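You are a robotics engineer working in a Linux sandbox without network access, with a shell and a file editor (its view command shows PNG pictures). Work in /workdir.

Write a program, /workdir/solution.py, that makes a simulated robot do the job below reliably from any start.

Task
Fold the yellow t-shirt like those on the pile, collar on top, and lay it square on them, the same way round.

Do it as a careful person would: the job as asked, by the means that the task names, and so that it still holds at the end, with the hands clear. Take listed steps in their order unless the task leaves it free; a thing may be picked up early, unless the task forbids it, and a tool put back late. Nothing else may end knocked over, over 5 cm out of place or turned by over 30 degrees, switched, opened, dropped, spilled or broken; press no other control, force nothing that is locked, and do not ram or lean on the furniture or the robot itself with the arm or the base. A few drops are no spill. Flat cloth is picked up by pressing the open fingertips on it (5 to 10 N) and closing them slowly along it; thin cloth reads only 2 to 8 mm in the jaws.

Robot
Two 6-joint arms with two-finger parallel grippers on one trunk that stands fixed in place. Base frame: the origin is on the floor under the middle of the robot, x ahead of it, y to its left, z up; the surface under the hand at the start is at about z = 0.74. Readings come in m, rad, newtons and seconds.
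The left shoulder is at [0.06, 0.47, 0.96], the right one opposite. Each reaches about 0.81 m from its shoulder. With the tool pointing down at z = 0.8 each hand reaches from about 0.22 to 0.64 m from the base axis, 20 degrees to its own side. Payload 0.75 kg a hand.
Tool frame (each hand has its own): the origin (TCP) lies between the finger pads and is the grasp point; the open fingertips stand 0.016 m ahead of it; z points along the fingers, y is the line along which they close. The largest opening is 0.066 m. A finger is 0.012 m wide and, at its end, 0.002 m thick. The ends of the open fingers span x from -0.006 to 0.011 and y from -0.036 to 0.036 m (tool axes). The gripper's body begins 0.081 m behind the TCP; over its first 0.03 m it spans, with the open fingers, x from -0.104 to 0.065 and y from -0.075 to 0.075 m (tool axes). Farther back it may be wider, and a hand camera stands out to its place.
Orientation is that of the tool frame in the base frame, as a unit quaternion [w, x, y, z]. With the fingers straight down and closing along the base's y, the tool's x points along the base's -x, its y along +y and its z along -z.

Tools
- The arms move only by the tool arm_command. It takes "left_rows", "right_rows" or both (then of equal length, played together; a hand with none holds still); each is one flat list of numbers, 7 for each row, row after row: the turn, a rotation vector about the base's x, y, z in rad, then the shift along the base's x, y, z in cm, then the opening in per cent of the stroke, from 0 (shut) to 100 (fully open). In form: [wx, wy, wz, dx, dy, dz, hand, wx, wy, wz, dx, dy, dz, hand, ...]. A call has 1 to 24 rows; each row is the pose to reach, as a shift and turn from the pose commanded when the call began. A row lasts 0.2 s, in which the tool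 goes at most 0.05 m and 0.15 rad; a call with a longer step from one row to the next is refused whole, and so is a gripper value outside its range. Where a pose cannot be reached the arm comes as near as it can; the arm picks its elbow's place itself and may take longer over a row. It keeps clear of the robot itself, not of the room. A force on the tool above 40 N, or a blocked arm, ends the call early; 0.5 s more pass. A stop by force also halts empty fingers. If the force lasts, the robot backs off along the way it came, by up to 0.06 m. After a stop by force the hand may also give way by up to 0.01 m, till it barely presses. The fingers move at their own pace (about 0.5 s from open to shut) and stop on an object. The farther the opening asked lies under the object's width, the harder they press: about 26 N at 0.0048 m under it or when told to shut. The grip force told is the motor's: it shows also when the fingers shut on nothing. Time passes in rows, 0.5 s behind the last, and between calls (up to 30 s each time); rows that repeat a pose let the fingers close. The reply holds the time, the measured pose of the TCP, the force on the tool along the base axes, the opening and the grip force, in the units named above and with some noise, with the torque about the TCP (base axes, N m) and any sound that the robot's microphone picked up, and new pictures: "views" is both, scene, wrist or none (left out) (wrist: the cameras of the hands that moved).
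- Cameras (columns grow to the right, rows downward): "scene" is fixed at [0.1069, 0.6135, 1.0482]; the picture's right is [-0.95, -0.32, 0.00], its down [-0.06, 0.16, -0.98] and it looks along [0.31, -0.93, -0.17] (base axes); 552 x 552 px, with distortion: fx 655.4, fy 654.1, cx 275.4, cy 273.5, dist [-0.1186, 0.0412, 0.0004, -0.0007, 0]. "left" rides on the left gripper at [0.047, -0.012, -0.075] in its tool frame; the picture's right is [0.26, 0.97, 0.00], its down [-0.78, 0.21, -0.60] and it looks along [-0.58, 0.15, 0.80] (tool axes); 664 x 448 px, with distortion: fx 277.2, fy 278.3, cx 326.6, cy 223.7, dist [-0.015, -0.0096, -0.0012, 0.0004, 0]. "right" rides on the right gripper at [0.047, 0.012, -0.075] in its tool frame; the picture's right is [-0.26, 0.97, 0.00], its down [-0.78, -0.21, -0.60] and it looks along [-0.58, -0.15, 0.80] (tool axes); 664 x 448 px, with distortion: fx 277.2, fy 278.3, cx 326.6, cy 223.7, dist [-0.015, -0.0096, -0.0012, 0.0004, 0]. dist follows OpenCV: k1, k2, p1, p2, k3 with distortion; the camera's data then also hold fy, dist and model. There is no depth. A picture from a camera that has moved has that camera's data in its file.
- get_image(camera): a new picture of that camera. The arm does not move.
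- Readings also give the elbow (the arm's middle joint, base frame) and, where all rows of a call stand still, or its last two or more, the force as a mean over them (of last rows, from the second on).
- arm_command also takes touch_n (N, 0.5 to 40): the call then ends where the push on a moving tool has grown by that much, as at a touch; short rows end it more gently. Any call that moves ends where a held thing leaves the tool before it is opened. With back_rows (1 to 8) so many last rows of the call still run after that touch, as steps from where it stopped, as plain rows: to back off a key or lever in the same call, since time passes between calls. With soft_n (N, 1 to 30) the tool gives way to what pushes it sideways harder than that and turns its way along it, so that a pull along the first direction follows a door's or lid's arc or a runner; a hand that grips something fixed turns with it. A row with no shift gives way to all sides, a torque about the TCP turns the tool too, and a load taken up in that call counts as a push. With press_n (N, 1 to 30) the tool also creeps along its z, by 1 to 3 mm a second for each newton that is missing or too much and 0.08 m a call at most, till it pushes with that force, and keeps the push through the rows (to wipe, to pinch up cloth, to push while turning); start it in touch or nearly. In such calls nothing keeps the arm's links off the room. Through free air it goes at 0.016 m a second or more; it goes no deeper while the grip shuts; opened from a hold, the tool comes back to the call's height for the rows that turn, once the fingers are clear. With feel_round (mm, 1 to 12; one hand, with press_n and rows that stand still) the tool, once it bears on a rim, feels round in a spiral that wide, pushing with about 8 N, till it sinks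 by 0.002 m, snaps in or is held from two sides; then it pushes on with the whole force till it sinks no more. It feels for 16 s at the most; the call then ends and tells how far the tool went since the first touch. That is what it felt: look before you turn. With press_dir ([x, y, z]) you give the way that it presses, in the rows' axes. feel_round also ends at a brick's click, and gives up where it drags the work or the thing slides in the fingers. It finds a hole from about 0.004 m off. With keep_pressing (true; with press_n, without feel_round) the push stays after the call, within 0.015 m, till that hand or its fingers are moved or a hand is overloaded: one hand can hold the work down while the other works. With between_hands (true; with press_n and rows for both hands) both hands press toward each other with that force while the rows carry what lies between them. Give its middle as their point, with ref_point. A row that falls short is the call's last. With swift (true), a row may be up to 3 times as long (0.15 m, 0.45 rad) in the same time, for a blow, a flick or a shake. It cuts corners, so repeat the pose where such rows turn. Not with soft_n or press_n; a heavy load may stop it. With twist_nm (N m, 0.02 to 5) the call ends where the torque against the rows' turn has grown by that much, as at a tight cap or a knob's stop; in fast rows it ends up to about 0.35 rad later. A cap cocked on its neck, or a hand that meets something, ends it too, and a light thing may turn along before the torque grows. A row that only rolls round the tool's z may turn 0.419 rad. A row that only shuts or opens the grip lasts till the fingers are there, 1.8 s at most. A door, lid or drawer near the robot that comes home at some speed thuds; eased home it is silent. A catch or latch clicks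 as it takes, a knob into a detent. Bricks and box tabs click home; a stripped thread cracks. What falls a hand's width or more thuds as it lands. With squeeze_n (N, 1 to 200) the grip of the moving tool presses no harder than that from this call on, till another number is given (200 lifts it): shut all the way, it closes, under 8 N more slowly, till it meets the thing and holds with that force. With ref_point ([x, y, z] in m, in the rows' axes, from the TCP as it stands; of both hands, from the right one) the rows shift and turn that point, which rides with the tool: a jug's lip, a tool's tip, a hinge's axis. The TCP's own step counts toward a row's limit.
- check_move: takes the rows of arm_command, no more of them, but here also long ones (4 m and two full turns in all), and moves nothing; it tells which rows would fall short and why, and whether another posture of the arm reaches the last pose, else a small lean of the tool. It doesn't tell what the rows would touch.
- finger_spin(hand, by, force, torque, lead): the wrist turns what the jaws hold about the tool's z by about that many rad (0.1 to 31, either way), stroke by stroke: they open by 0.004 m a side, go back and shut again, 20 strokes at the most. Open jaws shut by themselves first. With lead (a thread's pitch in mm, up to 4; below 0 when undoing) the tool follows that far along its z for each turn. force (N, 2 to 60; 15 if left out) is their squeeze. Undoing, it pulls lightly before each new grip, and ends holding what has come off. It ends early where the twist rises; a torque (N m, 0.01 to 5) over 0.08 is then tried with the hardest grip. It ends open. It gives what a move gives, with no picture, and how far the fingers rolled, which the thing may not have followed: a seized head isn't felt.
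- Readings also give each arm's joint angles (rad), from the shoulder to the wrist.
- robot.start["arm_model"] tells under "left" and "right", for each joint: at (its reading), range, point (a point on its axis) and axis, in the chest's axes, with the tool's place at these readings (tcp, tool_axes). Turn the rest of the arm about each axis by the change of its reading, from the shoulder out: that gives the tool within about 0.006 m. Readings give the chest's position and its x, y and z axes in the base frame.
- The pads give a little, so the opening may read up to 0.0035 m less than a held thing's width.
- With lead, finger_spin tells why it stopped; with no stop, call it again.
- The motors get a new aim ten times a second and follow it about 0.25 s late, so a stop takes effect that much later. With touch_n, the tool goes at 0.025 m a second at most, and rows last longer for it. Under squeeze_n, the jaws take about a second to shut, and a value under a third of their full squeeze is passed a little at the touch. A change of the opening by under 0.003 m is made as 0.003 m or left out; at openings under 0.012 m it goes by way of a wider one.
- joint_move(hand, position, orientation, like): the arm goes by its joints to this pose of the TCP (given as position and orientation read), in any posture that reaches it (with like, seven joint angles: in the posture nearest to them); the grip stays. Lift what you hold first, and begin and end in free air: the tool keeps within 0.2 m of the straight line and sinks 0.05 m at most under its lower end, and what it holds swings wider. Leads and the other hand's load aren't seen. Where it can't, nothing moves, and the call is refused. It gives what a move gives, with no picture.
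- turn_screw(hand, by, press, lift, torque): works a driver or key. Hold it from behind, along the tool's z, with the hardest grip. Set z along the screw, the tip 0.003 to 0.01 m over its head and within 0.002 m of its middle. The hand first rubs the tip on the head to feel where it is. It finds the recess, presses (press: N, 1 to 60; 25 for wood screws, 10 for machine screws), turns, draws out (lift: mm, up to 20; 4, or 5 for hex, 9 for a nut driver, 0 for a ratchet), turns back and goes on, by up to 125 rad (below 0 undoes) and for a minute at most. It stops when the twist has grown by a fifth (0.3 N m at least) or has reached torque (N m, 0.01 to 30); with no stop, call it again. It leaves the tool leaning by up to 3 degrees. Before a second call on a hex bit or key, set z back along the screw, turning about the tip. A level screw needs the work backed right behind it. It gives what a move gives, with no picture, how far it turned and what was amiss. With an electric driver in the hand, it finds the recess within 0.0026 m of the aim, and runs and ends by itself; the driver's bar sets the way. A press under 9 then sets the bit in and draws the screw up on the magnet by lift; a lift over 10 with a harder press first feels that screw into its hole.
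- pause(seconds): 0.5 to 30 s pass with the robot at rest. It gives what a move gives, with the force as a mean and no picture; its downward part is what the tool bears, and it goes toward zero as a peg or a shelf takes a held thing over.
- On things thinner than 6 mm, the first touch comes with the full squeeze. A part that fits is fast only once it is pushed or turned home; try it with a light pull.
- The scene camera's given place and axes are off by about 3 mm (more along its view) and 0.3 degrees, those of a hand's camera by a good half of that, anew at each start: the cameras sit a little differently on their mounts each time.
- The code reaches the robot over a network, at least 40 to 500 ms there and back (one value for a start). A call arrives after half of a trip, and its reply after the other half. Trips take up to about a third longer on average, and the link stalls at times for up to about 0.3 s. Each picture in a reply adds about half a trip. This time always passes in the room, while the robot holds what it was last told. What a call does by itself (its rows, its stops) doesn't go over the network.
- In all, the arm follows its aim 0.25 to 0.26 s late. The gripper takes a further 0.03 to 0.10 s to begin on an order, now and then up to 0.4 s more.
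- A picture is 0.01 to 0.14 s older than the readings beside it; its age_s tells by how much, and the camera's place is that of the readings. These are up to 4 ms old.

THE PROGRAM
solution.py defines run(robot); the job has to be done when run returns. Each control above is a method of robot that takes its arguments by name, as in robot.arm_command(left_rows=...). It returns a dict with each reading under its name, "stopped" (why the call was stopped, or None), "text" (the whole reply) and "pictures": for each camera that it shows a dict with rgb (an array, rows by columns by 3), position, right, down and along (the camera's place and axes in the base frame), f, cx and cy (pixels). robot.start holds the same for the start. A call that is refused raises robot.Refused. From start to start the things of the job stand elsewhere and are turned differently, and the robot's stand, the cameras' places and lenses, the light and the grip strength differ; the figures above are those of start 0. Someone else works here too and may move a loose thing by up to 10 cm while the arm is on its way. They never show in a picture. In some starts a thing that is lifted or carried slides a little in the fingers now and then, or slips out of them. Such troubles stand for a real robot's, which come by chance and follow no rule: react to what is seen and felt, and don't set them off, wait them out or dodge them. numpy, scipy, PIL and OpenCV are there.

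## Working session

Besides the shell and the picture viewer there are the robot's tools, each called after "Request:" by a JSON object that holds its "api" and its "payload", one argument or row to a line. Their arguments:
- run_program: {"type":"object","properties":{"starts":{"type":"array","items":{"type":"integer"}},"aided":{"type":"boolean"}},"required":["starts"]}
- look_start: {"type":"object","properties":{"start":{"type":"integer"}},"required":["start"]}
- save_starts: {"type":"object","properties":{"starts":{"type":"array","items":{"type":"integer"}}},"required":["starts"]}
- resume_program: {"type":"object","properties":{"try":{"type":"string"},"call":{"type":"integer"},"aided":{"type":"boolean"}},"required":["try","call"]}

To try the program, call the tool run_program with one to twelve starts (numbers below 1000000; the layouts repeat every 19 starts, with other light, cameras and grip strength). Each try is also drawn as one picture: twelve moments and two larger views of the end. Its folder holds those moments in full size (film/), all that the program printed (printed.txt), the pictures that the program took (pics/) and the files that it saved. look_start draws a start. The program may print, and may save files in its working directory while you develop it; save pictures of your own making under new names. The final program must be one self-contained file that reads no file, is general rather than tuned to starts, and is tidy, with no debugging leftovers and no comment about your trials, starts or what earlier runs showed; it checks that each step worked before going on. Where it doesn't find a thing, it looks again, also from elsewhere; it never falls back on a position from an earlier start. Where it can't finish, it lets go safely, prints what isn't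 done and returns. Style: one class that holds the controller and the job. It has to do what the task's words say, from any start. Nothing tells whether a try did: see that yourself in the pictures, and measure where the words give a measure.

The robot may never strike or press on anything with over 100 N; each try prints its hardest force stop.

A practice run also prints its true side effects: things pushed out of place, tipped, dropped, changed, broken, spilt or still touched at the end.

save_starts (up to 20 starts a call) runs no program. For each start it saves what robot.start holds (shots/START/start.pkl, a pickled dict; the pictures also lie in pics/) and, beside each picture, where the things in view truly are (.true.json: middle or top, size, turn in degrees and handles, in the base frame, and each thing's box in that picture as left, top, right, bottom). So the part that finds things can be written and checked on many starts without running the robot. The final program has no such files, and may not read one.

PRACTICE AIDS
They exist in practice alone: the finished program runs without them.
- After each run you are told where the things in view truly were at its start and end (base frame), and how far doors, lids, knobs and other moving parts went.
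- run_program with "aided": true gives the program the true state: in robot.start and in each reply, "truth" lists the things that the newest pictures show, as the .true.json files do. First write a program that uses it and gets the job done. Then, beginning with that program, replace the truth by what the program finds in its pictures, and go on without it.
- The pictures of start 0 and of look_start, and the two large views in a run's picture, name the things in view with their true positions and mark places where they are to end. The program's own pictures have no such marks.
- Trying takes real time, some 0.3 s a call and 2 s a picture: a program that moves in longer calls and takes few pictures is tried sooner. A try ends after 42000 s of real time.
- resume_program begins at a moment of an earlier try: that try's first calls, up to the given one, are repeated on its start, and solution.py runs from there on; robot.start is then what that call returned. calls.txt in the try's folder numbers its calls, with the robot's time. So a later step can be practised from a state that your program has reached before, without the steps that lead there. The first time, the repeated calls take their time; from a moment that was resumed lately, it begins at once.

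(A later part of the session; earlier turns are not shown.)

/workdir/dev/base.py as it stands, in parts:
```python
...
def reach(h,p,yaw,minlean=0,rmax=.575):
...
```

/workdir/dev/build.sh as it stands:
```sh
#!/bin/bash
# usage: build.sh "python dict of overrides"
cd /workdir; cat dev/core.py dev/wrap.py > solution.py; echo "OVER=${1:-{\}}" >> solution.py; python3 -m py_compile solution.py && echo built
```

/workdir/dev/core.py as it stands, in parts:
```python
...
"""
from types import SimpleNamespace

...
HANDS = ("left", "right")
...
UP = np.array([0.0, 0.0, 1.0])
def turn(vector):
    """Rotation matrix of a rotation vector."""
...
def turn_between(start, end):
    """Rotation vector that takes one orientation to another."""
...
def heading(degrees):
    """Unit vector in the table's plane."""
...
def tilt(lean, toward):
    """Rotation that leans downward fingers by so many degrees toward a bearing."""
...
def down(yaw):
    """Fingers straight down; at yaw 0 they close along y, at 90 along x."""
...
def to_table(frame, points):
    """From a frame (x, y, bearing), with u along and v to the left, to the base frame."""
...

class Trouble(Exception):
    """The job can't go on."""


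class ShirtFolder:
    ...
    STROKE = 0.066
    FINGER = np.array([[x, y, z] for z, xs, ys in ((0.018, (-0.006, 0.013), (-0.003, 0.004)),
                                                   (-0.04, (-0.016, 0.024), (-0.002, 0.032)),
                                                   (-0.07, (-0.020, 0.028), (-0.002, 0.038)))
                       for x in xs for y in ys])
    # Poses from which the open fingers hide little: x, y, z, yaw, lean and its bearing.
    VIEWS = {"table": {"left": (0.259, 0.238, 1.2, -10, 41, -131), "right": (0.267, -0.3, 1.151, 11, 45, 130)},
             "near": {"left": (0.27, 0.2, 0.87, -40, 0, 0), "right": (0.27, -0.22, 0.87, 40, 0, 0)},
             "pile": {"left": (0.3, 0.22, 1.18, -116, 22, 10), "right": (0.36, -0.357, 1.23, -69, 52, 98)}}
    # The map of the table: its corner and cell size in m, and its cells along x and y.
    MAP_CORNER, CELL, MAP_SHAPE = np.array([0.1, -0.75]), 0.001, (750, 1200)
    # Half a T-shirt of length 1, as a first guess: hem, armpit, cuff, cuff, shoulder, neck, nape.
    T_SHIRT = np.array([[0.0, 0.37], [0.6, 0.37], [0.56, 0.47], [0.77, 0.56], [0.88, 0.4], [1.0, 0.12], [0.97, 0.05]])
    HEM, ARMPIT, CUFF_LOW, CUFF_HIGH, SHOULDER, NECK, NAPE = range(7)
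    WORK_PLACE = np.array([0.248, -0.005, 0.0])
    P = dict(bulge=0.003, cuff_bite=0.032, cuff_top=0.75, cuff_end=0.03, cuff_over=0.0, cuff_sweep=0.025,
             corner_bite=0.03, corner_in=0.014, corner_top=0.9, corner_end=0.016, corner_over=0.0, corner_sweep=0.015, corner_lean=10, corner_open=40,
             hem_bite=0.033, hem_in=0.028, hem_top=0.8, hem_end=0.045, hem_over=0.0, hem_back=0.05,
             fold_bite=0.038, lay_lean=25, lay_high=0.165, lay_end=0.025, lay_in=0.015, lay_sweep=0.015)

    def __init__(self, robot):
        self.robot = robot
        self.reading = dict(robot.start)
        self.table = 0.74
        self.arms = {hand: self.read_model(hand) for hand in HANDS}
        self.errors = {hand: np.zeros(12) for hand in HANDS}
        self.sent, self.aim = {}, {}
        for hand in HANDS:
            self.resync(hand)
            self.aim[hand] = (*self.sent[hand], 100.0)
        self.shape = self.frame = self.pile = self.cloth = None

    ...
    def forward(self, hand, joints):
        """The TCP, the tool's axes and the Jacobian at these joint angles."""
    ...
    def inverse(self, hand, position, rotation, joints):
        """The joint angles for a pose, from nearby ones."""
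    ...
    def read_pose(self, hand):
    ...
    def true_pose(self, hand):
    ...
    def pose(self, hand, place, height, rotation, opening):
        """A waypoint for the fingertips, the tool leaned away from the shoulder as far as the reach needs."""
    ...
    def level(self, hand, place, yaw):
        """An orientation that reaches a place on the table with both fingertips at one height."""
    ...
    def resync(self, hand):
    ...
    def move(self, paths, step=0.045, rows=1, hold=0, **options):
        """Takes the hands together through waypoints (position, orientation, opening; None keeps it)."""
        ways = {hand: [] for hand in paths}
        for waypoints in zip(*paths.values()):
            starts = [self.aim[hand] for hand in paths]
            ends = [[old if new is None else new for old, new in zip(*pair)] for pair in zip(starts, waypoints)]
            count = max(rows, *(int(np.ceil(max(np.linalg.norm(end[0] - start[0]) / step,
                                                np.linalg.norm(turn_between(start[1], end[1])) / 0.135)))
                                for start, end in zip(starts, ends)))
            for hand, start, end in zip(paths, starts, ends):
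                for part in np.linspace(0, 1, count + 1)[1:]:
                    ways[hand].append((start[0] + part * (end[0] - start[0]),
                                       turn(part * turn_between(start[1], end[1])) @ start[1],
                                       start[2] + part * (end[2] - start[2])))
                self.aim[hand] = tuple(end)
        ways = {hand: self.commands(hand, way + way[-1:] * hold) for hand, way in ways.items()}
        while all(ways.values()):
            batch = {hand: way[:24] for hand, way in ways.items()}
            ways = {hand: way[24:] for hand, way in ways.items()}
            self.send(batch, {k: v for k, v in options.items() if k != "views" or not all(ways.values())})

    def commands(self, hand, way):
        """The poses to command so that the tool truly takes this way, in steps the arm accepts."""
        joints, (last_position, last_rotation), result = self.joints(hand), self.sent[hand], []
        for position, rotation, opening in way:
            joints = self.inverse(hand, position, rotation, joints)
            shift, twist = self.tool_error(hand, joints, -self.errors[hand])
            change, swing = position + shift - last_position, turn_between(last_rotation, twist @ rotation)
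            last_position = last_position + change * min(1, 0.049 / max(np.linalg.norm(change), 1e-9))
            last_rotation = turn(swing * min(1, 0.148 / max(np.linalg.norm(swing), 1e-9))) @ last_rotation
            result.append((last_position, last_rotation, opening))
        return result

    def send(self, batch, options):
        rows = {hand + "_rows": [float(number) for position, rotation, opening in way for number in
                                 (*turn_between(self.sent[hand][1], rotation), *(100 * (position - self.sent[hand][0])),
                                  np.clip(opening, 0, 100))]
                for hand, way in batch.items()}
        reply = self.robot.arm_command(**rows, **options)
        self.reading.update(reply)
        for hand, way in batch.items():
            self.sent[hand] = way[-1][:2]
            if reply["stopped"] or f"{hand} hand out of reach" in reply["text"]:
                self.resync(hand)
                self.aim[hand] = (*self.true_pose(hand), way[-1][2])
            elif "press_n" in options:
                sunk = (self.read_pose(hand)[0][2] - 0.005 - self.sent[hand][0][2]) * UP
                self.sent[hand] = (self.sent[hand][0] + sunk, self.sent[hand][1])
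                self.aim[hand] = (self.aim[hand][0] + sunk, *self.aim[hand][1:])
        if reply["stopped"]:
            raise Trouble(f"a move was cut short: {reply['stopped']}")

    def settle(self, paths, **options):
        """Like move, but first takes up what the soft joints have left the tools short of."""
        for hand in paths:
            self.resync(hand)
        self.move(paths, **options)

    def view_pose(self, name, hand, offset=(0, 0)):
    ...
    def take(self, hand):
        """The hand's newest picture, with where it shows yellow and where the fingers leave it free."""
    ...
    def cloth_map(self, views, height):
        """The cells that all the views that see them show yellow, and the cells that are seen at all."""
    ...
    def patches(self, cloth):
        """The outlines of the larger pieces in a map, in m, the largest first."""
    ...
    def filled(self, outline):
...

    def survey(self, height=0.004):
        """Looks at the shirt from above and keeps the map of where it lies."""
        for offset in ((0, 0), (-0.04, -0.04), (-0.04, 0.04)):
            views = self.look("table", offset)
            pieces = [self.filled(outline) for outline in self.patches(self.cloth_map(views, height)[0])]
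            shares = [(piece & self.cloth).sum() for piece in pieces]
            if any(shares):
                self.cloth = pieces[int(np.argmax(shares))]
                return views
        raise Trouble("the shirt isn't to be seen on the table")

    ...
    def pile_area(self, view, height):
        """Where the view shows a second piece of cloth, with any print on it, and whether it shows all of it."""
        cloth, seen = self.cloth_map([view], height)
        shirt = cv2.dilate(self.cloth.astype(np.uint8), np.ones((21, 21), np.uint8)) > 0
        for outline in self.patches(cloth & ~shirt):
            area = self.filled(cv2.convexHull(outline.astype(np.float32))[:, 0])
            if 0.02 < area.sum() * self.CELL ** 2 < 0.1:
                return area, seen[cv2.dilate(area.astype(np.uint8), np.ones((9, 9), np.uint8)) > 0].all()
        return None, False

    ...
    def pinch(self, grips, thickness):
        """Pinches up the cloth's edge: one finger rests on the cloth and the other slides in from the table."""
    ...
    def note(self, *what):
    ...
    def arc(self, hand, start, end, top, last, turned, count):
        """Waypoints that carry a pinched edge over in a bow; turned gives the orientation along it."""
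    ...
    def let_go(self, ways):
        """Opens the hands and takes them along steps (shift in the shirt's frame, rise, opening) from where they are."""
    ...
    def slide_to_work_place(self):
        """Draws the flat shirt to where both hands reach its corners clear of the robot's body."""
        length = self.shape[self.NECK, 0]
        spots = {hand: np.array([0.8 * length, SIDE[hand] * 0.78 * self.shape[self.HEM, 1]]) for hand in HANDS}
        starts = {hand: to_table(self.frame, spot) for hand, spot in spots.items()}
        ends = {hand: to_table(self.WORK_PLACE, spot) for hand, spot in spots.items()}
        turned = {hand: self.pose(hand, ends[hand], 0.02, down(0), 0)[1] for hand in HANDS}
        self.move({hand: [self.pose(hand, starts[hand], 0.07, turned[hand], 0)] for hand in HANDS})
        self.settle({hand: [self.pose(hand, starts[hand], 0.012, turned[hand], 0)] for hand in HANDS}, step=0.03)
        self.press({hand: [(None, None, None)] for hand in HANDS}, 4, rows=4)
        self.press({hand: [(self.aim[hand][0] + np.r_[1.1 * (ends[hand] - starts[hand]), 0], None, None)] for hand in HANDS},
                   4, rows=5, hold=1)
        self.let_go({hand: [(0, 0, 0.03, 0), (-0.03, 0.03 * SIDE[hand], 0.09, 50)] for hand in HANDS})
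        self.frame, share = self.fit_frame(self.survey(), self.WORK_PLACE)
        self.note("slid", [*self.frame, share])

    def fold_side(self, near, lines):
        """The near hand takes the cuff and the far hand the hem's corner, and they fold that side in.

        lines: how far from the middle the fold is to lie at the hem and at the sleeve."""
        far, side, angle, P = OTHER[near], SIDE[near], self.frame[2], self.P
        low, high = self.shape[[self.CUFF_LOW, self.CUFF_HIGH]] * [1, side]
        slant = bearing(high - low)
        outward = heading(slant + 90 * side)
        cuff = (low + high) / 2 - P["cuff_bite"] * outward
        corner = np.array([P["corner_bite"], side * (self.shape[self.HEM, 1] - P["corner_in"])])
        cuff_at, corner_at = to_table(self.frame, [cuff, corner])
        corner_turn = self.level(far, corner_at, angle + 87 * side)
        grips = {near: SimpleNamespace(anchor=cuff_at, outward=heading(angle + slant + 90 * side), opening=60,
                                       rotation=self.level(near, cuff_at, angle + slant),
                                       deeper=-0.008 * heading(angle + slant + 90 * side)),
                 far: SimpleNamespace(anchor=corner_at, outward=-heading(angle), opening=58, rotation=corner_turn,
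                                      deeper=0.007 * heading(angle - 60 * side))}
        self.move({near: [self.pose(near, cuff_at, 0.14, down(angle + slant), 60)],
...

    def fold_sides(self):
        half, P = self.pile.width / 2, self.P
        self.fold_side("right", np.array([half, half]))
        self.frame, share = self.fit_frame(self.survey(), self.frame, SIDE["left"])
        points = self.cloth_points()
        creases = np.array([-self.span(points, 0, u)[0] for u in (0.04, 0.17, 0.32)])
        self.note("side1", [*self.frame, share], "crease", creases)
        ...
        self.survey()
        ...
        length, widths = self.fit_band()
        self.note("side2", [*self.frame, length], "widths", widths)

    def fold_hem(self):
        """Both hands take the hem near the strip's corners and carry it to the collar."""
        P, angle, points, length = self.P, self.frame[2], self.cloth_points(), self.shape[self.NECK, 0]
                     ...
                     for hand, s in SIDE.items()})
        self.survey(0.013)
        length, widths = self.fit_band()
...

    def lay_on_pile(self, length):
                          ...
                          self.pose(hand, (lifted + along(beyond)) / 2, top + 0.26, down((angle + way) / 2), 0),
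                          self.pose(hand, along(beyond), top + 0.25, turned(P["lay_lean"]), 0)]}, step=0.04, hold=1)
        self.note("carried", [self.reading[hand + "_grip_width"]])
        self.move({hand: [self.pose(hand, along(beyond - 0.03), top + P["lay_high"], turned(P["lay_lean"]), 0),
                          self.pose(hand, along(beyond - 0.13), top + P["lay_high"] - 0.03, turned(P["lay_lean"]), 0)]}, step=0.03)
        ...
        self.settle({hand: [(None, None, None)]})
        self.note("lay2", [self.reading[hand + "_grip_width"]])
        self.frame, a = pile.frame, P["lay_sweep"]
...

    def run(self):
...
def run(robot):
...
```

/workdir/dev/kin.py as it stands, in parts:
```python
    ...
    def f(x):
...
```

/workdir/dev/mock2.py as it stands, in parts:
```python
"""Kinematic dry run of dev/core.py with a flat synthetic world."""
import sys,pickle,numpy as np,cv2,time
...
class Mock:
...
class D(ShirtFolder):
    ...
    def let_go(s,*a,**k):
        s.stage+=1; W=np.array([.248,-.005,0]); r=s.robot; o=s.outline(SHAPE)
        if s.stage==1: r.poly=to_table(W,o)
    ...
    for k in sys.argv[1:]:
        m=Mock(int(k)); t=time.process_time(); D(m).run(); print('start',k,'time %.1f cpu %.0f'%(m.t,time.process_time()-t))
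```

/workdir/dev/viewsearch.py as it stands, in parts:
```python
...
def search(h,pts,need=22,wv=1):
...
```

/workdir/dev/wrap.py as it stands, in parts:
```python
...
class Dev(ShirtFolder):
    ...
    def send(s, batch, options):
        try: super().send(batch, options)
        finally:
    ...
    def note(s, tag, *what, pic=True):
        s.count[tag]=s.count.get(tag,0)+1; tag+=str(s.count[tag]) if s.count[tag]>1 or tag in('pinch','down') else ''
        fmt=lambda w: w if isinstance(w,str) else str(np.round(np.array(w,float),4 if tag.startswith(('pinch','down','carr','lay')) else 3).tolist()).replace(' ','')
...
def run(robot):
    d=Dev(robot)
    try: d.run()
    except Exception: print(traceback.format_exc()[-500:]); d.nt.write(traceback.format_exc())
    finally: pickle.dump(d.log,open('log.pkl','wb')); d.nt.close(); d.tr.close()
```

View /workdir/dev/s.png

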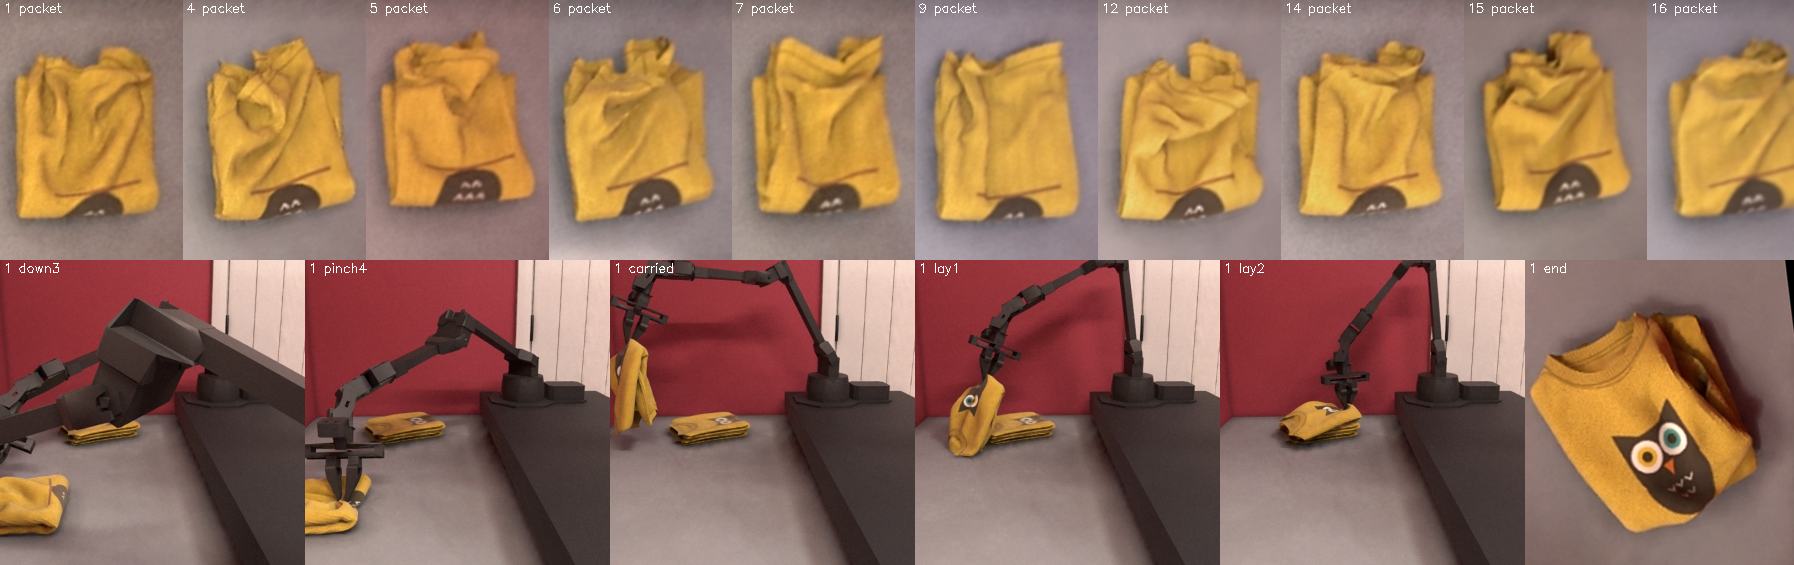

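View /workdir/runs/011_start1/film.png

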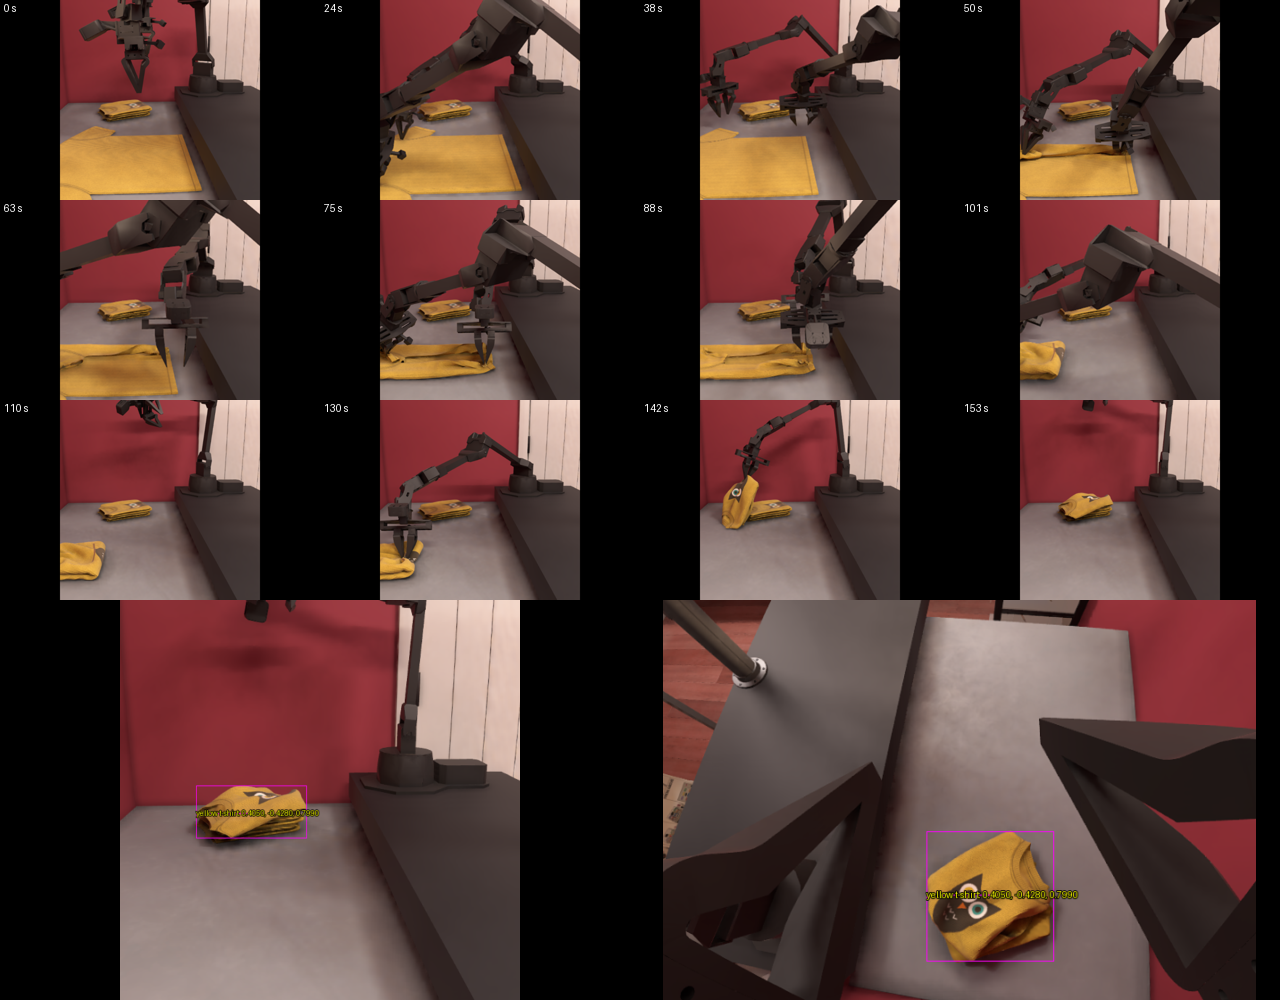

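```bash
cd /workdir && cat > dev/vs3.py <<'EOF'
import sys,pickle; sys.path.insert(0,'/workdir/dev')
from mock2 import *
from scipy.optimize import differential_evolution
m=Mock(5); f=ShirtFolder(m); hand='left'
mode=sys.argv[1]
zone=np.array([[x,y,.78] for x in np.linspace(.2,.57,6) for y in np.linspace(-.6,-.24,6)])
def score(x,show=False,grip=.066):
    p=np.array(x[:3]); R=tilt(x[4],x[5])@down(x[3]); p0,R0,_=f.view_pose('table',hand)
    q=f.inverse(hand,p0,R0,f.arms[hand].at); q=f.inverse(hand,p0,R0,q); worst=0; d=turn_between(R0,R)
    for u in np.linspace(0,1,7)[1:]:
        q=f.inverse(hand,p0+u*(p-p0),turn(u*d)@R0,q); lo,hi=f.arms[hand].range.T; worst=max(worst,np.max(np.maximum(lo+.2-q,q-hi+.2)),.35-q[2])
    worst+=10*np.linalg.norm(f.forward(hand,q)[0]-p)*(np.linalg.norm(f.forward(hand,q)[0]-p)>.002)
    pos=p+R@m.mount[hand][0]; ax=m.mount[hand][1]@R.T; c=(zone-pos)@ax.T; uv=c[:,:2]/np.maximum(c[:,2:],.01)*277+[326.6,223.7]
    D=DIST[np.clip(uv[:,1],0,447).astype(int),np.clip(uv[:,0],0,663).astype(int)]; out=np.maximum(0,np.maximum(np.abs(uv[:,0]-332)-332,np.abs(uv[:,1]-224)-224))
    bad=np.mean(np.maximum(0,25-D)+out); dist=np.linalg.norm(zone.mean(0)-pos); slope=(pos[2]-.78)/dist
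    if show: print(np.round(x,3),'bad %.1f worst %.2f dist %.2f slope %.2f turn %.2f'%(bad,worst,dist,slope,np.linalg.norm(d)),q.round(2))
    return bad*.1+5*worst+dist/np.sqrt(max(slope,.05))+.1*np.linalg.norm(d)
free=f.take(hand).free; DIST=cv2.distanceTransform(free,cv2.DIST_L2,3)-cv2.distanceTransform(1-free,cv2.DIST_L2,3)
score([0.3,0.22,1.18,-116,22,10],True)
r=differential_evolution(score,[(.22,.4),(.2,.3) if mode=='far' else (-.12,.1),(1.0,1.25),(-140,120),(0,85),(-180,30)],popsize=12,maxiter=45,seed=int(sys.argv[2]),polish=False); score(r.x,True)
EOF
export OMP_NUM_THREADS=1; (python3 dev/vs3.py far 1; python3 dev/vs3.py far 2) & (python3 dev/vs3.py near 1; python3 dev/vs3.py near 2); wait
```

```text
[   0.3     0.22    1.18 -116.     22.     10.  ] bad 2.9 worst 0.15 dist 0.84 slope 0.57 turn 2.12 [ 1.01 -0.1   1.33 -0.36  1.75 -1.11]
[   0.394    0.2      1.236  -11.081   55.997 -113.112] bad 0.0 worst 0.00 dist 0.86 slope 0.60 turn 0.37 [0.29 0.27 0.9  1.04 1.88 0.48]
[   0.3     0.22    1.18 -116.     22.     10.  ] bad 2.9 worst 0.15 dist 0.84 slope 0.57 turn 2.12 [ 1.01 -0.1   1.33 -0.36  1.75 -1.11]
[ 3.78000e-01 -8.40000e-02  1.00300e+00 -1.24190e+01  6.62590e+01
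 -1.21721e+02] bad 0.5 worst 0.00 dist 0.49 slope 0.56 turn 0.47 [0.77 0.92 0.69 1.16 1.36 0.39]
[   0.3     0.22    1.18 -116.     22.     10.  ] bad 2.9 worst 0.15 dist 0.84 slope 0.57 turn 2.12 [ 1.01 -0.1   1.33 -0.36  1.75 -1.11]
[   0.366    0.2      1.233  -13.178   60.976 -123.236] bad 0.0 worst 0.00 dist 0.86 slope 0.60 turn 0.38 [0.3  0.27 0.98 1.14 1.97 0.51]
[   0.3     0.22    1.18 -116.     22.     10.  ] bad 2.9 worst 0.15 dist 0.84 slope 0.57 turn 2.12 [ 1.01 -0.1   1.33 -0.36  1.75 -1.11]
[ 3.84000e-01 -6.70000e-02  1.00600e+00 -1.71740e+01  6.42940e+01
 -1.23353e+02] bad 0.3 worst 0.00 dist 0.51 slope 0.55 turn 0.45 [0.74 0.91 0.68 1.12 1.42 0.33]
```

```bash
cd /workdir && python3 - <<'EOF'
s=open('dev/core.py').read()
def rep(a,b,cnt=1):
    global s
    assert s.count(a)>=1,a
    s=s.replace(a,b) if cnt==0 else s.replace(a,b,cnt)
rep('"pile": {"left": (0.3, 0.22, 1.18, -116, 22, 10)','"pile": {"left": (0.38, 0.2, 1.22, -12, 58, -117)')
rep('from types import SimpleNamespace','import re\nfrom types import SimpleNamespace')
a=s.index('        ways = {hand: self.commands(hand, way + way[-1:] * hold)'); b=s.index('    def commands(self')
s=s[:a]+'''        ways = {hand: way + way[-1:] * hold for hand, way in ways.items()}
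        while all(ways.values()):
            batch = {hand: self.commands(hand, way[:24]) for hand, way in ways.items()}
            last = len(next(iter(ways.values()))) <= 24
            short = self.send(batch, {k: v for k, v in options.items() if k != "views" or last})
            ways = {hand: way[short or 24:] for hand, way in ways.items()}
            if short and all(ways.values()):
                return self.move(ways, **options)

'''+s[b:]
a=s.index('        for hand, way in batch.items():\n            self.sent[hand] = way[-1][:2]'); b=s.index('    def settle(')
s=s[:a]+'''        short = re.search(r"out of reach.*?row (\\d+)", reply["text"])
        for hand, way in batch.items():
            self.sent[hand] = way[-1][:2]
            if reply["stopped"] or short:
                self.resync(hand)
                self.aim[hand] = (*self.true_pose(hand), way[int(short[1]) - 1 if short else -1][2])
            elif "press_n" in options:
                sunk = (self.read_pose(hand)[0][2] - 0.005 - self.sent[hand][0][2]) * UP
                self.sent[hand] = (self.sent[hand][0] + sunk, self.sent[hand][1])
                self.aim[hand] = (self.aim[hand][0] + sunk, *self.aim[hand][1:])
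        if reply["stopped"]:
            raise Trouble(f"a move was cut short: {reply['stopped']}")
        return int(short[1]) if short else 0

    def tips(self, hand):
        """The place on the table under the fingertips."""
        position, rotation = self.true_pose(hand)
        return (position + self.TIP * rotation[:, 2])[:2]

'''+s[b:]
rep('''    def survey(self, height=0.004):''','''    def survey(self, height=0.004, printed=False):''')
rep('''            pieces = [self.filled(outline) for outline in self.patches(self.cloth_map(views, height)[0])]''',
    '''            pieces = [self.filled(hull(outline) if printed else outline)
                      for outline in self.patches(self.cloth_map(views, height)[0])]''')
rep('self.filled(cv2.convexHull(outline.astype(np.float32))[:, 0])','self.filled(hull(outline))')
rep('class Trouble(','''def hull(points):
    return cv2.convexHull(points.astype(np.float32))[:, 0]


class Trouble(''')
rep('self.survey(0.013)','self.survey(0.013, printed=True)')
a=s.index('    WORK_PLACE ='); b=s.index('    def __init__')
s=s[:a]+'''    P = dict(place=0.265, bulge=0.003, cuff_bite=0.032, cuff_top=0.75, cuff_end=0.03, cuff_over=-0.01, cuff_sweep=0.025,
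             corner_dir=45, corner_u=0.027, corner_v=0.027, corner_gap=66, corner_turn=90, corner_lean=20,
             corner_top=0.9, corner_end=0.022, corner_over=-0.005, corner_sweep=0.018, corner_open=40,
             hem_bite=0.033, hem_in=0.026, hem_top=0.8, hem_end=0.045, hem_over=-0.008, hem_back=0.06,
             fold_bite=0.038, lay_lean=25, lay_high=0.165, lay_end=0.025, lay_in=0.015, lay_sweep=0.015)

'''+s[b:]
rep('''        length = self.shape[self.NECK, 0]
        spots = {hand: np.array([0.8''','''        length, self.WORK_PLACE = self.shape[self.NECK, 0], np.array([self.P["place"], 0.0, 0.0])
        spots = {hand: np.array([0.8''')
a=s.index('        corner = np.array([P["corner_bite"]'); b=s.index('    def fold_sides(')
s=s[:a]+'''        corner = np.array([P["corner_u"], side * (self.shape[self.HEM, 1] - P["corner_v"])])
        cuff_at, corner_at = to_table(self.frame, [cuff, corner])
        yaw, across = angle + side * (90 - P["corner_dir"]), heading(angle + 180 - side * P["corner_dir"])
        corner_turn = self.level(far, corner_at + across * P["corner_gap"] / 200 * self.STROKE, yaw)
        grips = {near: SimpleNamespace(anchor=cuff_at, outward=heading(angle + slant + 90 * side), opening=60,
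                                       rotation=self.level(near, cuff_at, angle + slant),
                                       deeper=-0.008 * heading(angle + slant + 90 * side)),
                 far: SimpleNamespace(anchor=corner_at, outward=across, opening=P["corner_gap"], rotation=corner_turn,
                                      deeper=0.007 * heading(angle - 45 * side))}
        self.move({near: [self.pose(near, cuff_at, 0.14, down(angle + slant), 60)],
                   far: [self.pose(far, to_table(self.frame, (0.045, 0.05 * side)), 0.14, down(yaw), P["corner_gap"])]})
        if not self.pinch(grips, 0.003):
            raise Trouble("no grip")
        corner_flap, cuff_flap = np.abs([corner[1], cuff[1]]) - lines - P["bulge"]
        cuff_at, corner_at, inward = self.tips(near), self.tips(far), heading(angle - 90 * side)
        cuff_to = cuff_at + inward * (2 * cuff_flap + P["cuff_over"])
        corner_to = corner_at + inward * (2 * corner_flap + P["corner_over"])
        leans = turn_between(down(yaw), corner_turn), turn_between(np.eye(3), tilt(P["corner_lean"], angle + 90 * side))
        paths = {near: self.arc(near, cuff_at, cuff_to, P["cuff_top"] * cuff_flap, P["cuff_end"],
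                                lambda part: down(angle + slant * (1 - 2 * part)), 6),
                 far: self.arc(far, corner_at, corner_to, P["corner_top"] * corner_flap, P["corner_end"],
                               lambda part: turn(leans[0] + part * (leans[1] - leans[0])) @ down(yaw - side * part * P["corner_turn"]), 6)}
        self.move({hand: path[:3] for hand, path in paths.items()}, step=0.028, views="wrist")
        self.note("up")
        self.move({hand: path[3:] for hand, path in paths.items()}, step=0.028)
        self.settle({hand: [(None, None, None)] for hand in HANDS}, views="wrist")
        self.note("down", [self.reading[hand + "_grip_width"] for hand in (near, far)])
        a, b, o = P["cuff_sweep"] * side, P["corner_sweep"] * side, P["corner_open"]
        self.let_go({near: [(0, 0, 0.002, 35), (-0.002, -0.004 * side, 0.004, 45), (-0.012, -a, 0.01, 45),
                            (-0.02, -a, 0.04, 45), (-0.06, 0.035 * side, 0.1, 60)],
                     far: [(0, 0, 0.002, 25), (0, -0.2 * b, 0.004, o), (-0.006, -b, 0.01, o),
                           (-0.006, -1.2 * b, 0.04, o), (0.02, -0.08 * side, 0.1, 60)]})

'''+s[b:]
rep('''        self.note("side2", [*self.frame, length], "widths", widths)
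''','''        self.note("side2", [*self.frame, length], "widths", widths)
        if widths[0] < 0.16:
            raise Trouble("narrow")
''')
rep('''self.move({hand: [self.pose(hand, along(beyond - 0.03)''','''self.move({hand: [self.pose(hand, along(beyond - 0.03)''')
rep('''top + 0.25, turned(P["lay_lean"]), 0)]}, step=0.04, hold=1)
''','''top + 0.25, turned(P["lay_lean"]), 0)]}, step=0.04, hold=1)
        self.move({"left": [self.view_pose("table", "left")], "right": [(None, None, None)]}, views="wrist")
''')
rep('''        self.note("lay2"''','''        self.move({"left": [(np.array([0.38, -0.075, 1.0]), tilt(65, -122) @ down(-15), 100)], "right": [(None, None, None)]}, hold=2, views="wrist")
        self.note("lay2"''')
open('dev/core.py','w').write(s)
w=open('dev/wrap.py').read()
w=w.replace("try: super().send(batch, options)","try: return super().send(batch, options)").replace("except Exception: print(traceback.format_exc()[-500:])","except Trouble as e: d.nt.write(f'TROUBLE {e}\\n')\n    except Exception: print(traceback.format_exc()[-200:])").replace("if tag in('pinch','down')","").replace("tag in('pinch','down') else","tag in('pinch','down','up') else")
open('dev/wrap.py','w').write(w)
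m=open('dev/mock2.py').read()
m=m.replace("W=np.array([.248,-.005,0])","W=np.array([s.P['place'],0,0])").replace("m=Mock(int(k)); t=time.process_time(); D(m).run();","m=Mock(int(k)); t=time.process_time(); d=D(m); ns={}; exec(open('/workdir/solution.py').read().split('\\n')[-2],ns); d.P={**d.P,**ns['OVER'].get('all',{}),**ns['OVER'].get(int(k),{})}; d.run();")
open('dev/mock2.py','w').write(m)
EOF
dev/build.sh "{4:dict(corner_u=.022,corner_v=.022,corner_gap=55),5:dict(corner_turn=45,corner_lean=30),6:dict(corner_dir=25,corner_u=.03,corner_v=.018,corner_gap=58,corner_turn=130),7:dict(corner_dir=25,corner_u=.03,corner_v=.018,corner_gap=58,corner_turn=80,corner_lean=30),9:dict(place=.25,corner_dir=3,corner_u=.03,corner_v=.014,corner_gap=58,corner_turn=174),12:dict(place=.25,corner_dir=3,corner_u=.03,corner_v=.014,corner_gap=58,corner_turn=110,corner_lean=25),14:dict(place=.25,corner_dir=3,corner_u=.03,corner_v=.009,corner_gap=58,corner_turn=0,corner_lean=55,corner_over=.005),15:dict(place=.255,corner_dir=3,corner_u=.026,corner_v=.009,corner_gap=55,corner_turn=45,corner_lean=42),16:dict(place=.272,corner_dir=57,corner_u=.022,corner_v=.03,corner_gap=62,corner_turn=66)}"
cat > dev/mock.sh <<'EOF'
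#!/bin/bash
cd /workdir; export OMP_NUM_THREADS=1; n=$(( ($#+1)/2 )); F="^pinch\|^down\|^lay\|^side\|^crease\|^slid\|^end\|^carried\|^packet\|^pile\|^up\|^cal\|^hung\|^check\|^hem"
python3 dev/mock2.py "${@:1:$n}" 2>&1 | grep -v "$F" > /tmp/a.txt & python3 dev/mock2.py "${@:$((n+1))}" 2>&1 | grep -v "$F" > /tmp/b.txt; wait; cat /tmp/a.txt /tmp/b.txt | cut -c1-170 | head -${MAXL:-40}
EOF
chmod +x dev/mock.sh; dev/mock.sh 1 6 9 12 14 16
```

```text
built
start 1 time 113.1 cpu 11
start 6 time 113.3 cpu 11
start 9 time 117.1 cpu 11
start 12 time 113.9 cpu 11
start 14 time 113.1 cpu 11
start 16 time 111.9 cpu 11
```

Request:
{"api": "run_program", "payload": {
  "starts": [1,4,5,6,7,9,12,14,15,16]
}}

```text
start 1: the program ran to its end; ended at 163 s after 73 calls; force stops 0; side effects: none; picture: runs/012_start1/film.png
truly, at the start (base frame, m): yellow t-shirt middle [0.428, -0.022, 0.742], its own corners (two of the hem, then the upper outer ends) [[0.197, -0.189, 0.742], [0.197, 0.144, 0.742], [0.543, 0.23, 0.743], [0.543, -0.274, 0.743]], the middle of its top edge [0.631, -0.022, 0.742], 100% lying open; folded yellow t-shirt middle [0.428, -0.442, 0.771], turned -65.0 degrees; folded yellow t-shirt middle [0.44, -0.446, 0.75], turned -68.0 degrees
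truly, at the end (base frame, m): yellow t-shirt middle [0.436, -0.43, 0.802], its own corners (two of the hem, then the upper outer ends) [[0.509, -0.359, 0.787], [0.568, -0.446, 0.781], [0.47, -0.352, 0.787], [0.507, -0.408, 0.804]], the middle of its top edge [0.481, -0.351, 0.796], 26% lying open
moved

start 4: the program ran to its end; ended at 163 s after 74 calls; force stops 0; side effects: none; picture: runs/012_start4/film.png
truly, at the start (base frame, m): yellow t-shirt middle [0.428, -0.022, 0.742], its own corners (two of the hem, then the upper outer ends) [[0.197, -0.189, 0.742], [0.197, 0.144, 0.742], [0.543, 0.23, 0.743], [0.543, -0.274, 0.743]], the middle of its top edge [0.631, -0.022, 0.742], 100% lying open; folded yellow t-shirt middle [0.354, -0.459, 0.771], turned -87.0 degrees; folded yellow t-shirt middle [0.366, -0.465, 0.75], turned -90.0 degrees
truly, at the end (base frame, m): yellow t-shirt middle [0.338, -0.437, 0.797], its own corners (two of the hem, then the upper outer ends) [[0.431, -0.327, 0.742], [0.479, -0.493, 0.79], [0.321, -0.406, 0.815], [0.371, -0.464, 0.795]], the middle of its top edge [0.437, -0.402, 0.789], 26% lying open
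moved

start 5: the program ran to its end; ended at 168 s after 73 calls; force stops 0; side effects: none; picture: runs/012_start5/film.png
truly, at the start (base frame, m): yellow t-shirt middle [0.428, -0.022, 0.742], its own corners (two of the hem, then the upper outer ends) [[0.197, -0.189, 0.742], [0.197, 0.144, 0.742], [0.543, 0.23, 0.743], [0.543, -0.274, 0.743]], the middle of its top edge [0.631, -0.022, 0.742], 100% lying open; folded yellow t-shirt middle [0.359, -0.391, 0.771], turned -101.0 degrees; folded yellow t-shirt middle [0.367, -0.404, 0.75], turned -104.0 degrees
truly, at the end (base frame, m): yellow t-shirt middle [0.37, -0.378, 0.802], its own corners (two of the hem, then the upper outer ends) [[0.465, -0.328, 0.763], [0.461, -0.431, 0.772], [0.431, -0.341, 0.807], [0.423, -0.436, 0.8]], the middle of its top edge [0.452, -0.386, 0.799], 22% lying open
moved

start 6: the program ran to its end; ended at 157 s after 73 calls; force stops 0; side effects: none; picture: runs/012_start6/film.png
truly, at the start (base frame, m): yellow t-shirt middle [0.428, -0.022, 0.742], its own corners (two of the hem, then the upper outer ends) [[0.197, -0.189, 0.742], [0.197, 0.144, 0.742], [0.543, 0.23, 0.743], [0.543, -0.274, 0.743]], the middle of its top edge [0.631, -0.022, 0.742], 100% lying open; folded yellow t-shirt middle [0.411, -0.396, 0.771], turned -87.0 degrees; folded yellow t-shirt middle [0.423, -0.402, 0.75], turned -90.0 degrees
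truly, at the end (base frame, m): yellow t-shirt middle [0.384, -0.378, 0.794], its own corners (two of the hem, then the upper outer ends) [[0.487, -0.305, 0.787], [0.53, -0.446, 0.785], [0.385, -0.319, 0.792], [0.427, -0.426, 0.791]], the middle of its top edge [0.494, -0.36, 0.788], 27% lying open
moved

start 7: the program ran to its end; ended at 128 s after 73 calls; force stops 0; side effects: none; picture: runs/012_start7/film.png
truly, at the start (base frame, m): yellow t-shirt middle [0.428, -0.022, 0.742], its own corners (two of the hem, then the upper outer ends) [[0.197, -0.189, 0.742], [0.197, 0.144, 0.742], [0.543, 0.23, 0.743], [0.543, -0.274, 0.743]], the middle of its top edge [0.631, -0.022, 0.742], 100% lying open; folded yellow t-shirt middle [0.338, -0.36, 0.771], turned -90.0 degrees; folded yellow t-shirt middle [0.349, -0.369, 0.75], turned -93.0 degrees
truly, at the end (base frame, m): yellow t-shirt middle [0.343, -0.34, 0.799], its own corners (two of the hem, then the upper outer ends) [[0.45, -0.279, 0.758], [0.457, -0.411, 0.78], [0.401, -0.299, 0.791], [0.414, -0.37, 0.799]], the middle of its top edge [0.429, -0.335, 0.802], 26% lying open
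moved

start 9: the program ran to its end; ended at 140 s after 73 calls; force stops 0; side effects: none; picture: runs/012_start9/film.png
truly, at the start (base frame, m): yellow t-shirt middle [0.428, -0.022, 0.742], its own corners (two of the hem, then the upper outer ends) [[0.197, -0.189, 0.742], [0.197, 0.144, 0.742], [0.543, 0.23, 0.743], [0.543, -0.274, 0.743]], the middle of its top edge [0.631, -0.022, 0.742], 100% lying open; folded yellow t-shirt middle [0.42, -0.429, 0.771], turned -78.0 degrees; folded yellow t-shirt middle [0.433, -0.428, 0.75], turned -81.0 degrees
truly, at the end (base frame, m): yellow t-shirt middle [0.44, -0.397, 0.802], its own corners (two of the hem, then the upper outer ends) [[0.527, -0.391, 0.784], [0.522, -0.398, 0.789], [0.529, -0.353, 0.772], [0.525, -0.41, 0.798]], the middle of its top edge [0.535, -0.378, 0.791], 22% lying open
moved

start 12: the program ran to its end; ended at 87 s after 40 calls; force stops 0; side effects: none; picture: runs/012_start12/film.png
truly, at the start (base frame, m): yellow t-shirt middle [0.428, -0.022, 0.742], its own corners (two of the hem, then the upper outer ends) [[0.197, -0.189, 0.742], [0.197, 0.144, 0.742], [0.543, 0.23, 0.743], [0.543, -0.274, 0.743]], the middle of its top edge [0.631, -0.022, 0.742], 100% lying open; folded yellow t-shirt middle [0.408, -0.432, 0.771], turned -93.0 degrees; folded yellow t-shirt middle [0.418, -0.443, 0.75], turned -95.0 degrees
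truly, at the end (base frame, m): yellow t-shirt middle [0.472, -0.003, 0.749], its own corners (two of the hem, then the upper outer ends) [[0.255, -0.093, 0.759], [0.263, 0.028, 0.77], [0.592, -0.061, 0.759], [0.582, 0.047, 0.749]], the middle of its top edge [0.669, -0.006, 0.742], 49% lying open; folded yellow t-shirt middle [0.408, -0.432, 0.771], turned -93.0 degrees

start 14: the program ran to its end; ended at 87 s after 41 calls; force stops 0; side effects: none; picture: runs/012_start14/film.png
truly, at the start (base frame, m): yellow t-shirt middle [0.428, -0.022, 0.742], its own corners (two of the hem, then the upper outer ends) [[0.197, -0.189, 0.742], [0.197, 0.144, 0.742], [0.543, 0.23, 0.743], [0.543, -0.274, 0.743]], the middle of its top edge [0.631, -0.022, 0.742], 100% lying open; folded yellow t-shirt middle [0.382, -0.425, 0.771], turned -73.0 degrees; folded yellow t-shirt middle [0.395, -0.425, 0.75], turned -75.0 degrees
truly, at the end (base frame, m): yellow t-shirt middle [0.472, 0.002, 0.748], its own corners (two of the hem, then the upper outer ends) [[0.26, -0.008, 0.76], [0.257, 0.044, 0.77], [0.602, -0.023, 0.767], [0.587, 0.059, 0.753]], the middle of its top edge [0.67, 0.001, 0.742], 50% lying open; folded yellow t-shirt middle [0.382, -0.425, 0.771], turned -73.0 degrees

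start 15: the program ran to its end; ended at 136 s after 73 calls; force stops 0; side effects: none; picture: runs/012_start15/film.png
truly, at the start (base frame, m): yellow t-shirt middle [0.428, -0.022, 0.742], its own corners (two of the hem, then the upper outer ends) [[0.197, -0.189, 0.742], [0.197, 0.144, 0.742], [0.543, 0.23, 0.743], [0.543, -0.274, 0.743]], the middle of its top edge [0.631, -0.022, 0.742], 100% lying open; folded yellow t-shirt middle [0.374, -0.437, 0.771], turned -92.0 degrees; folded yellow t-shirt middle [0.384, -0.447, 0.75], turned -94.0 degrees
truly, at the end (base frame, m): yellow t-shirt middle [0.442, -0.422, 0.793], its own corners (two of the hem, then the upper outer ends) [[0.485, -0.411, 0.766], [0.479, -0.479, 0.763], [0.511, -0.399, 0.773], [0.496, -0.452, 0.77]], the middle of its top edge [0.533, -0.421, 0.748], 23% lying open

start 16: the program ran to its end; ended at 152 s after 73 calls; force stops 0; side effects: none; picture: runs/012_start16/film.png
truly, at the start (base frame, m): yellow t-shirt middle [0.428, -0.022, 0.742], its own corners (two of the hem, then the upper outer ends) [[0.197, -0.189, 0.742], [0.197, 0.144, 0.742], [0.543, 0.23, 0.743], [0.543, -0.274, 0.743]], the middle of its top edge [0.631, -0.022, 0.742], 100% lying open; folded yellow t-shirt middle [0.402, -0.404, 0.771], turned -93.0 degrees; folded yellow t-shirt middle [0.412, -0.415, 0.75], turned -95.0 degrees
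truly, at the end (base frame, m): yellow t-shirt middle [0.416, -0.408, 0.8], its own corners (two of the hem, then the upper outer ends) [[0.504, -0.379, 0.789], [0.496, -0.45, 0.793], [0.494, -0.375, 0.792], [0.491, -0.441, 0.8]], the middle of its top edge [0.502, -0.401, 0.797], 24% lying open
moved
```

```bash
cd /workdir; grep -h "TEXT" runs/012_*/trace.txt | cut -c1-200 | sort | uniq -c | head; for k in 1 4 5 6 7 9 12 14 15 16; do echo "$k: $(grep "^pinch\|^side2" runs/012_start$k/notes.txt | sed 's/t=[0-9]* //; s/0\.//g' | tr '\n' ' ')"; done; python3 dev/cal_view.py '012_*' 450 side2:left:.21,.75,-.115,.115 /10; cp dev/s.png dev/s1.png; python3 dev/cal_view.py '012_*' 270 packet:left:.39,.715,-.115,.115:.02 /10; cp dev/s.png dev/s2.png;  python3 dev/cal_view.py '012_*' 217 end:right:pile:.055 /10; cat > dev/stack.py <<'EOF'
import cv2,numpy as np,sys
a=[cv2.imread(f'/workdir/dev/{n}.png') for n in sys.argv[1:]];w=max(x.shape[1] for x in a);cv2.imwrite('/workdir/dev/s.png',np.vstack([np.pad(x,((0,0),(0,w-x.shape[1]),(0,0))) for x in a]))
EOF
python3 dev/stack.py s1 s2 s
```

```text
      1    TEXT ["right hand out of reach, approached as far as the arm can: row 3 (row 3: the arm would meet the robot's body; short by 0.003 m and 0.0 rad)"]
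      1    TEXT ["right hand out of reach, approached as far as the arm can: row 3 (row 3: the arm would meet the robot's body; short by 0.005 m and 0.0 rad)"]
1: pinch1 [0039,0036] pinch2 [0034,0042] side2 [262,-036,6.628,425] widths [196,185,181,177,179,178,192] pinch3 [0034,0031] pinch4 [0031] 
4: pinch1 [0052,0029] pinch2 [0049,0038] side2 [261,-016,2.69,428] widths [188,186,184,183,18,184,187] pinch3 [0032,0067] pinch4 [0041] 
5: pinch1 [0047,0027] pinch2 [0047,0025] side2 [261,-019,3.412,426] widths [183,183,179,177,176,18,183] pinch3 [0067,0057] pinch4 [0027] 
6: pinch1 [0038,0029] pinch2 [0038,0043] side2 [252,003,-426,425] widths [183,173,175,174,171,174,18] pinch3 [0041,0087] pinch4 [0038] 
7: pinch1 [0038,0032] pinch2 [0042,0038] side2 [248,-005,449,428] widths [18,174,172,172,173,176,175] pinch3 [0038,0035] pinch4 [0032] 
9: pinch1 [0053,005] pinch2 [0047,0043] side2 [239,008,199,416] widths [177,148,123,128,148,167,181] pinch3 [0056,0031] pinch4 [0028] 
12: pinch1 [0049,0047] pinch2 [0044,0044] side2 [251,009,-2.176,418] widths [157,137,148,159,168,178,186] 
14: pinch1 [0048,004] pinch2 [0052,004] side2 [247,0,-194,428] widths [151,165,164,166,169,173,171] 
15: pinch1 [0053,0034] pinch2 [005,0034] side2 [244,019,-2.634,424] widths [161,165,166,16,172,177,193] pinch3 [0042,004] pinch4 [0019] 
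16: pinch1 [0034,0016] pinch2 [0039,0034] side2 [275,-029,5.133,425] widths [177,175,18,181,179,179,183] pinch3 [0049,0036] pinch4 [0031] 
```

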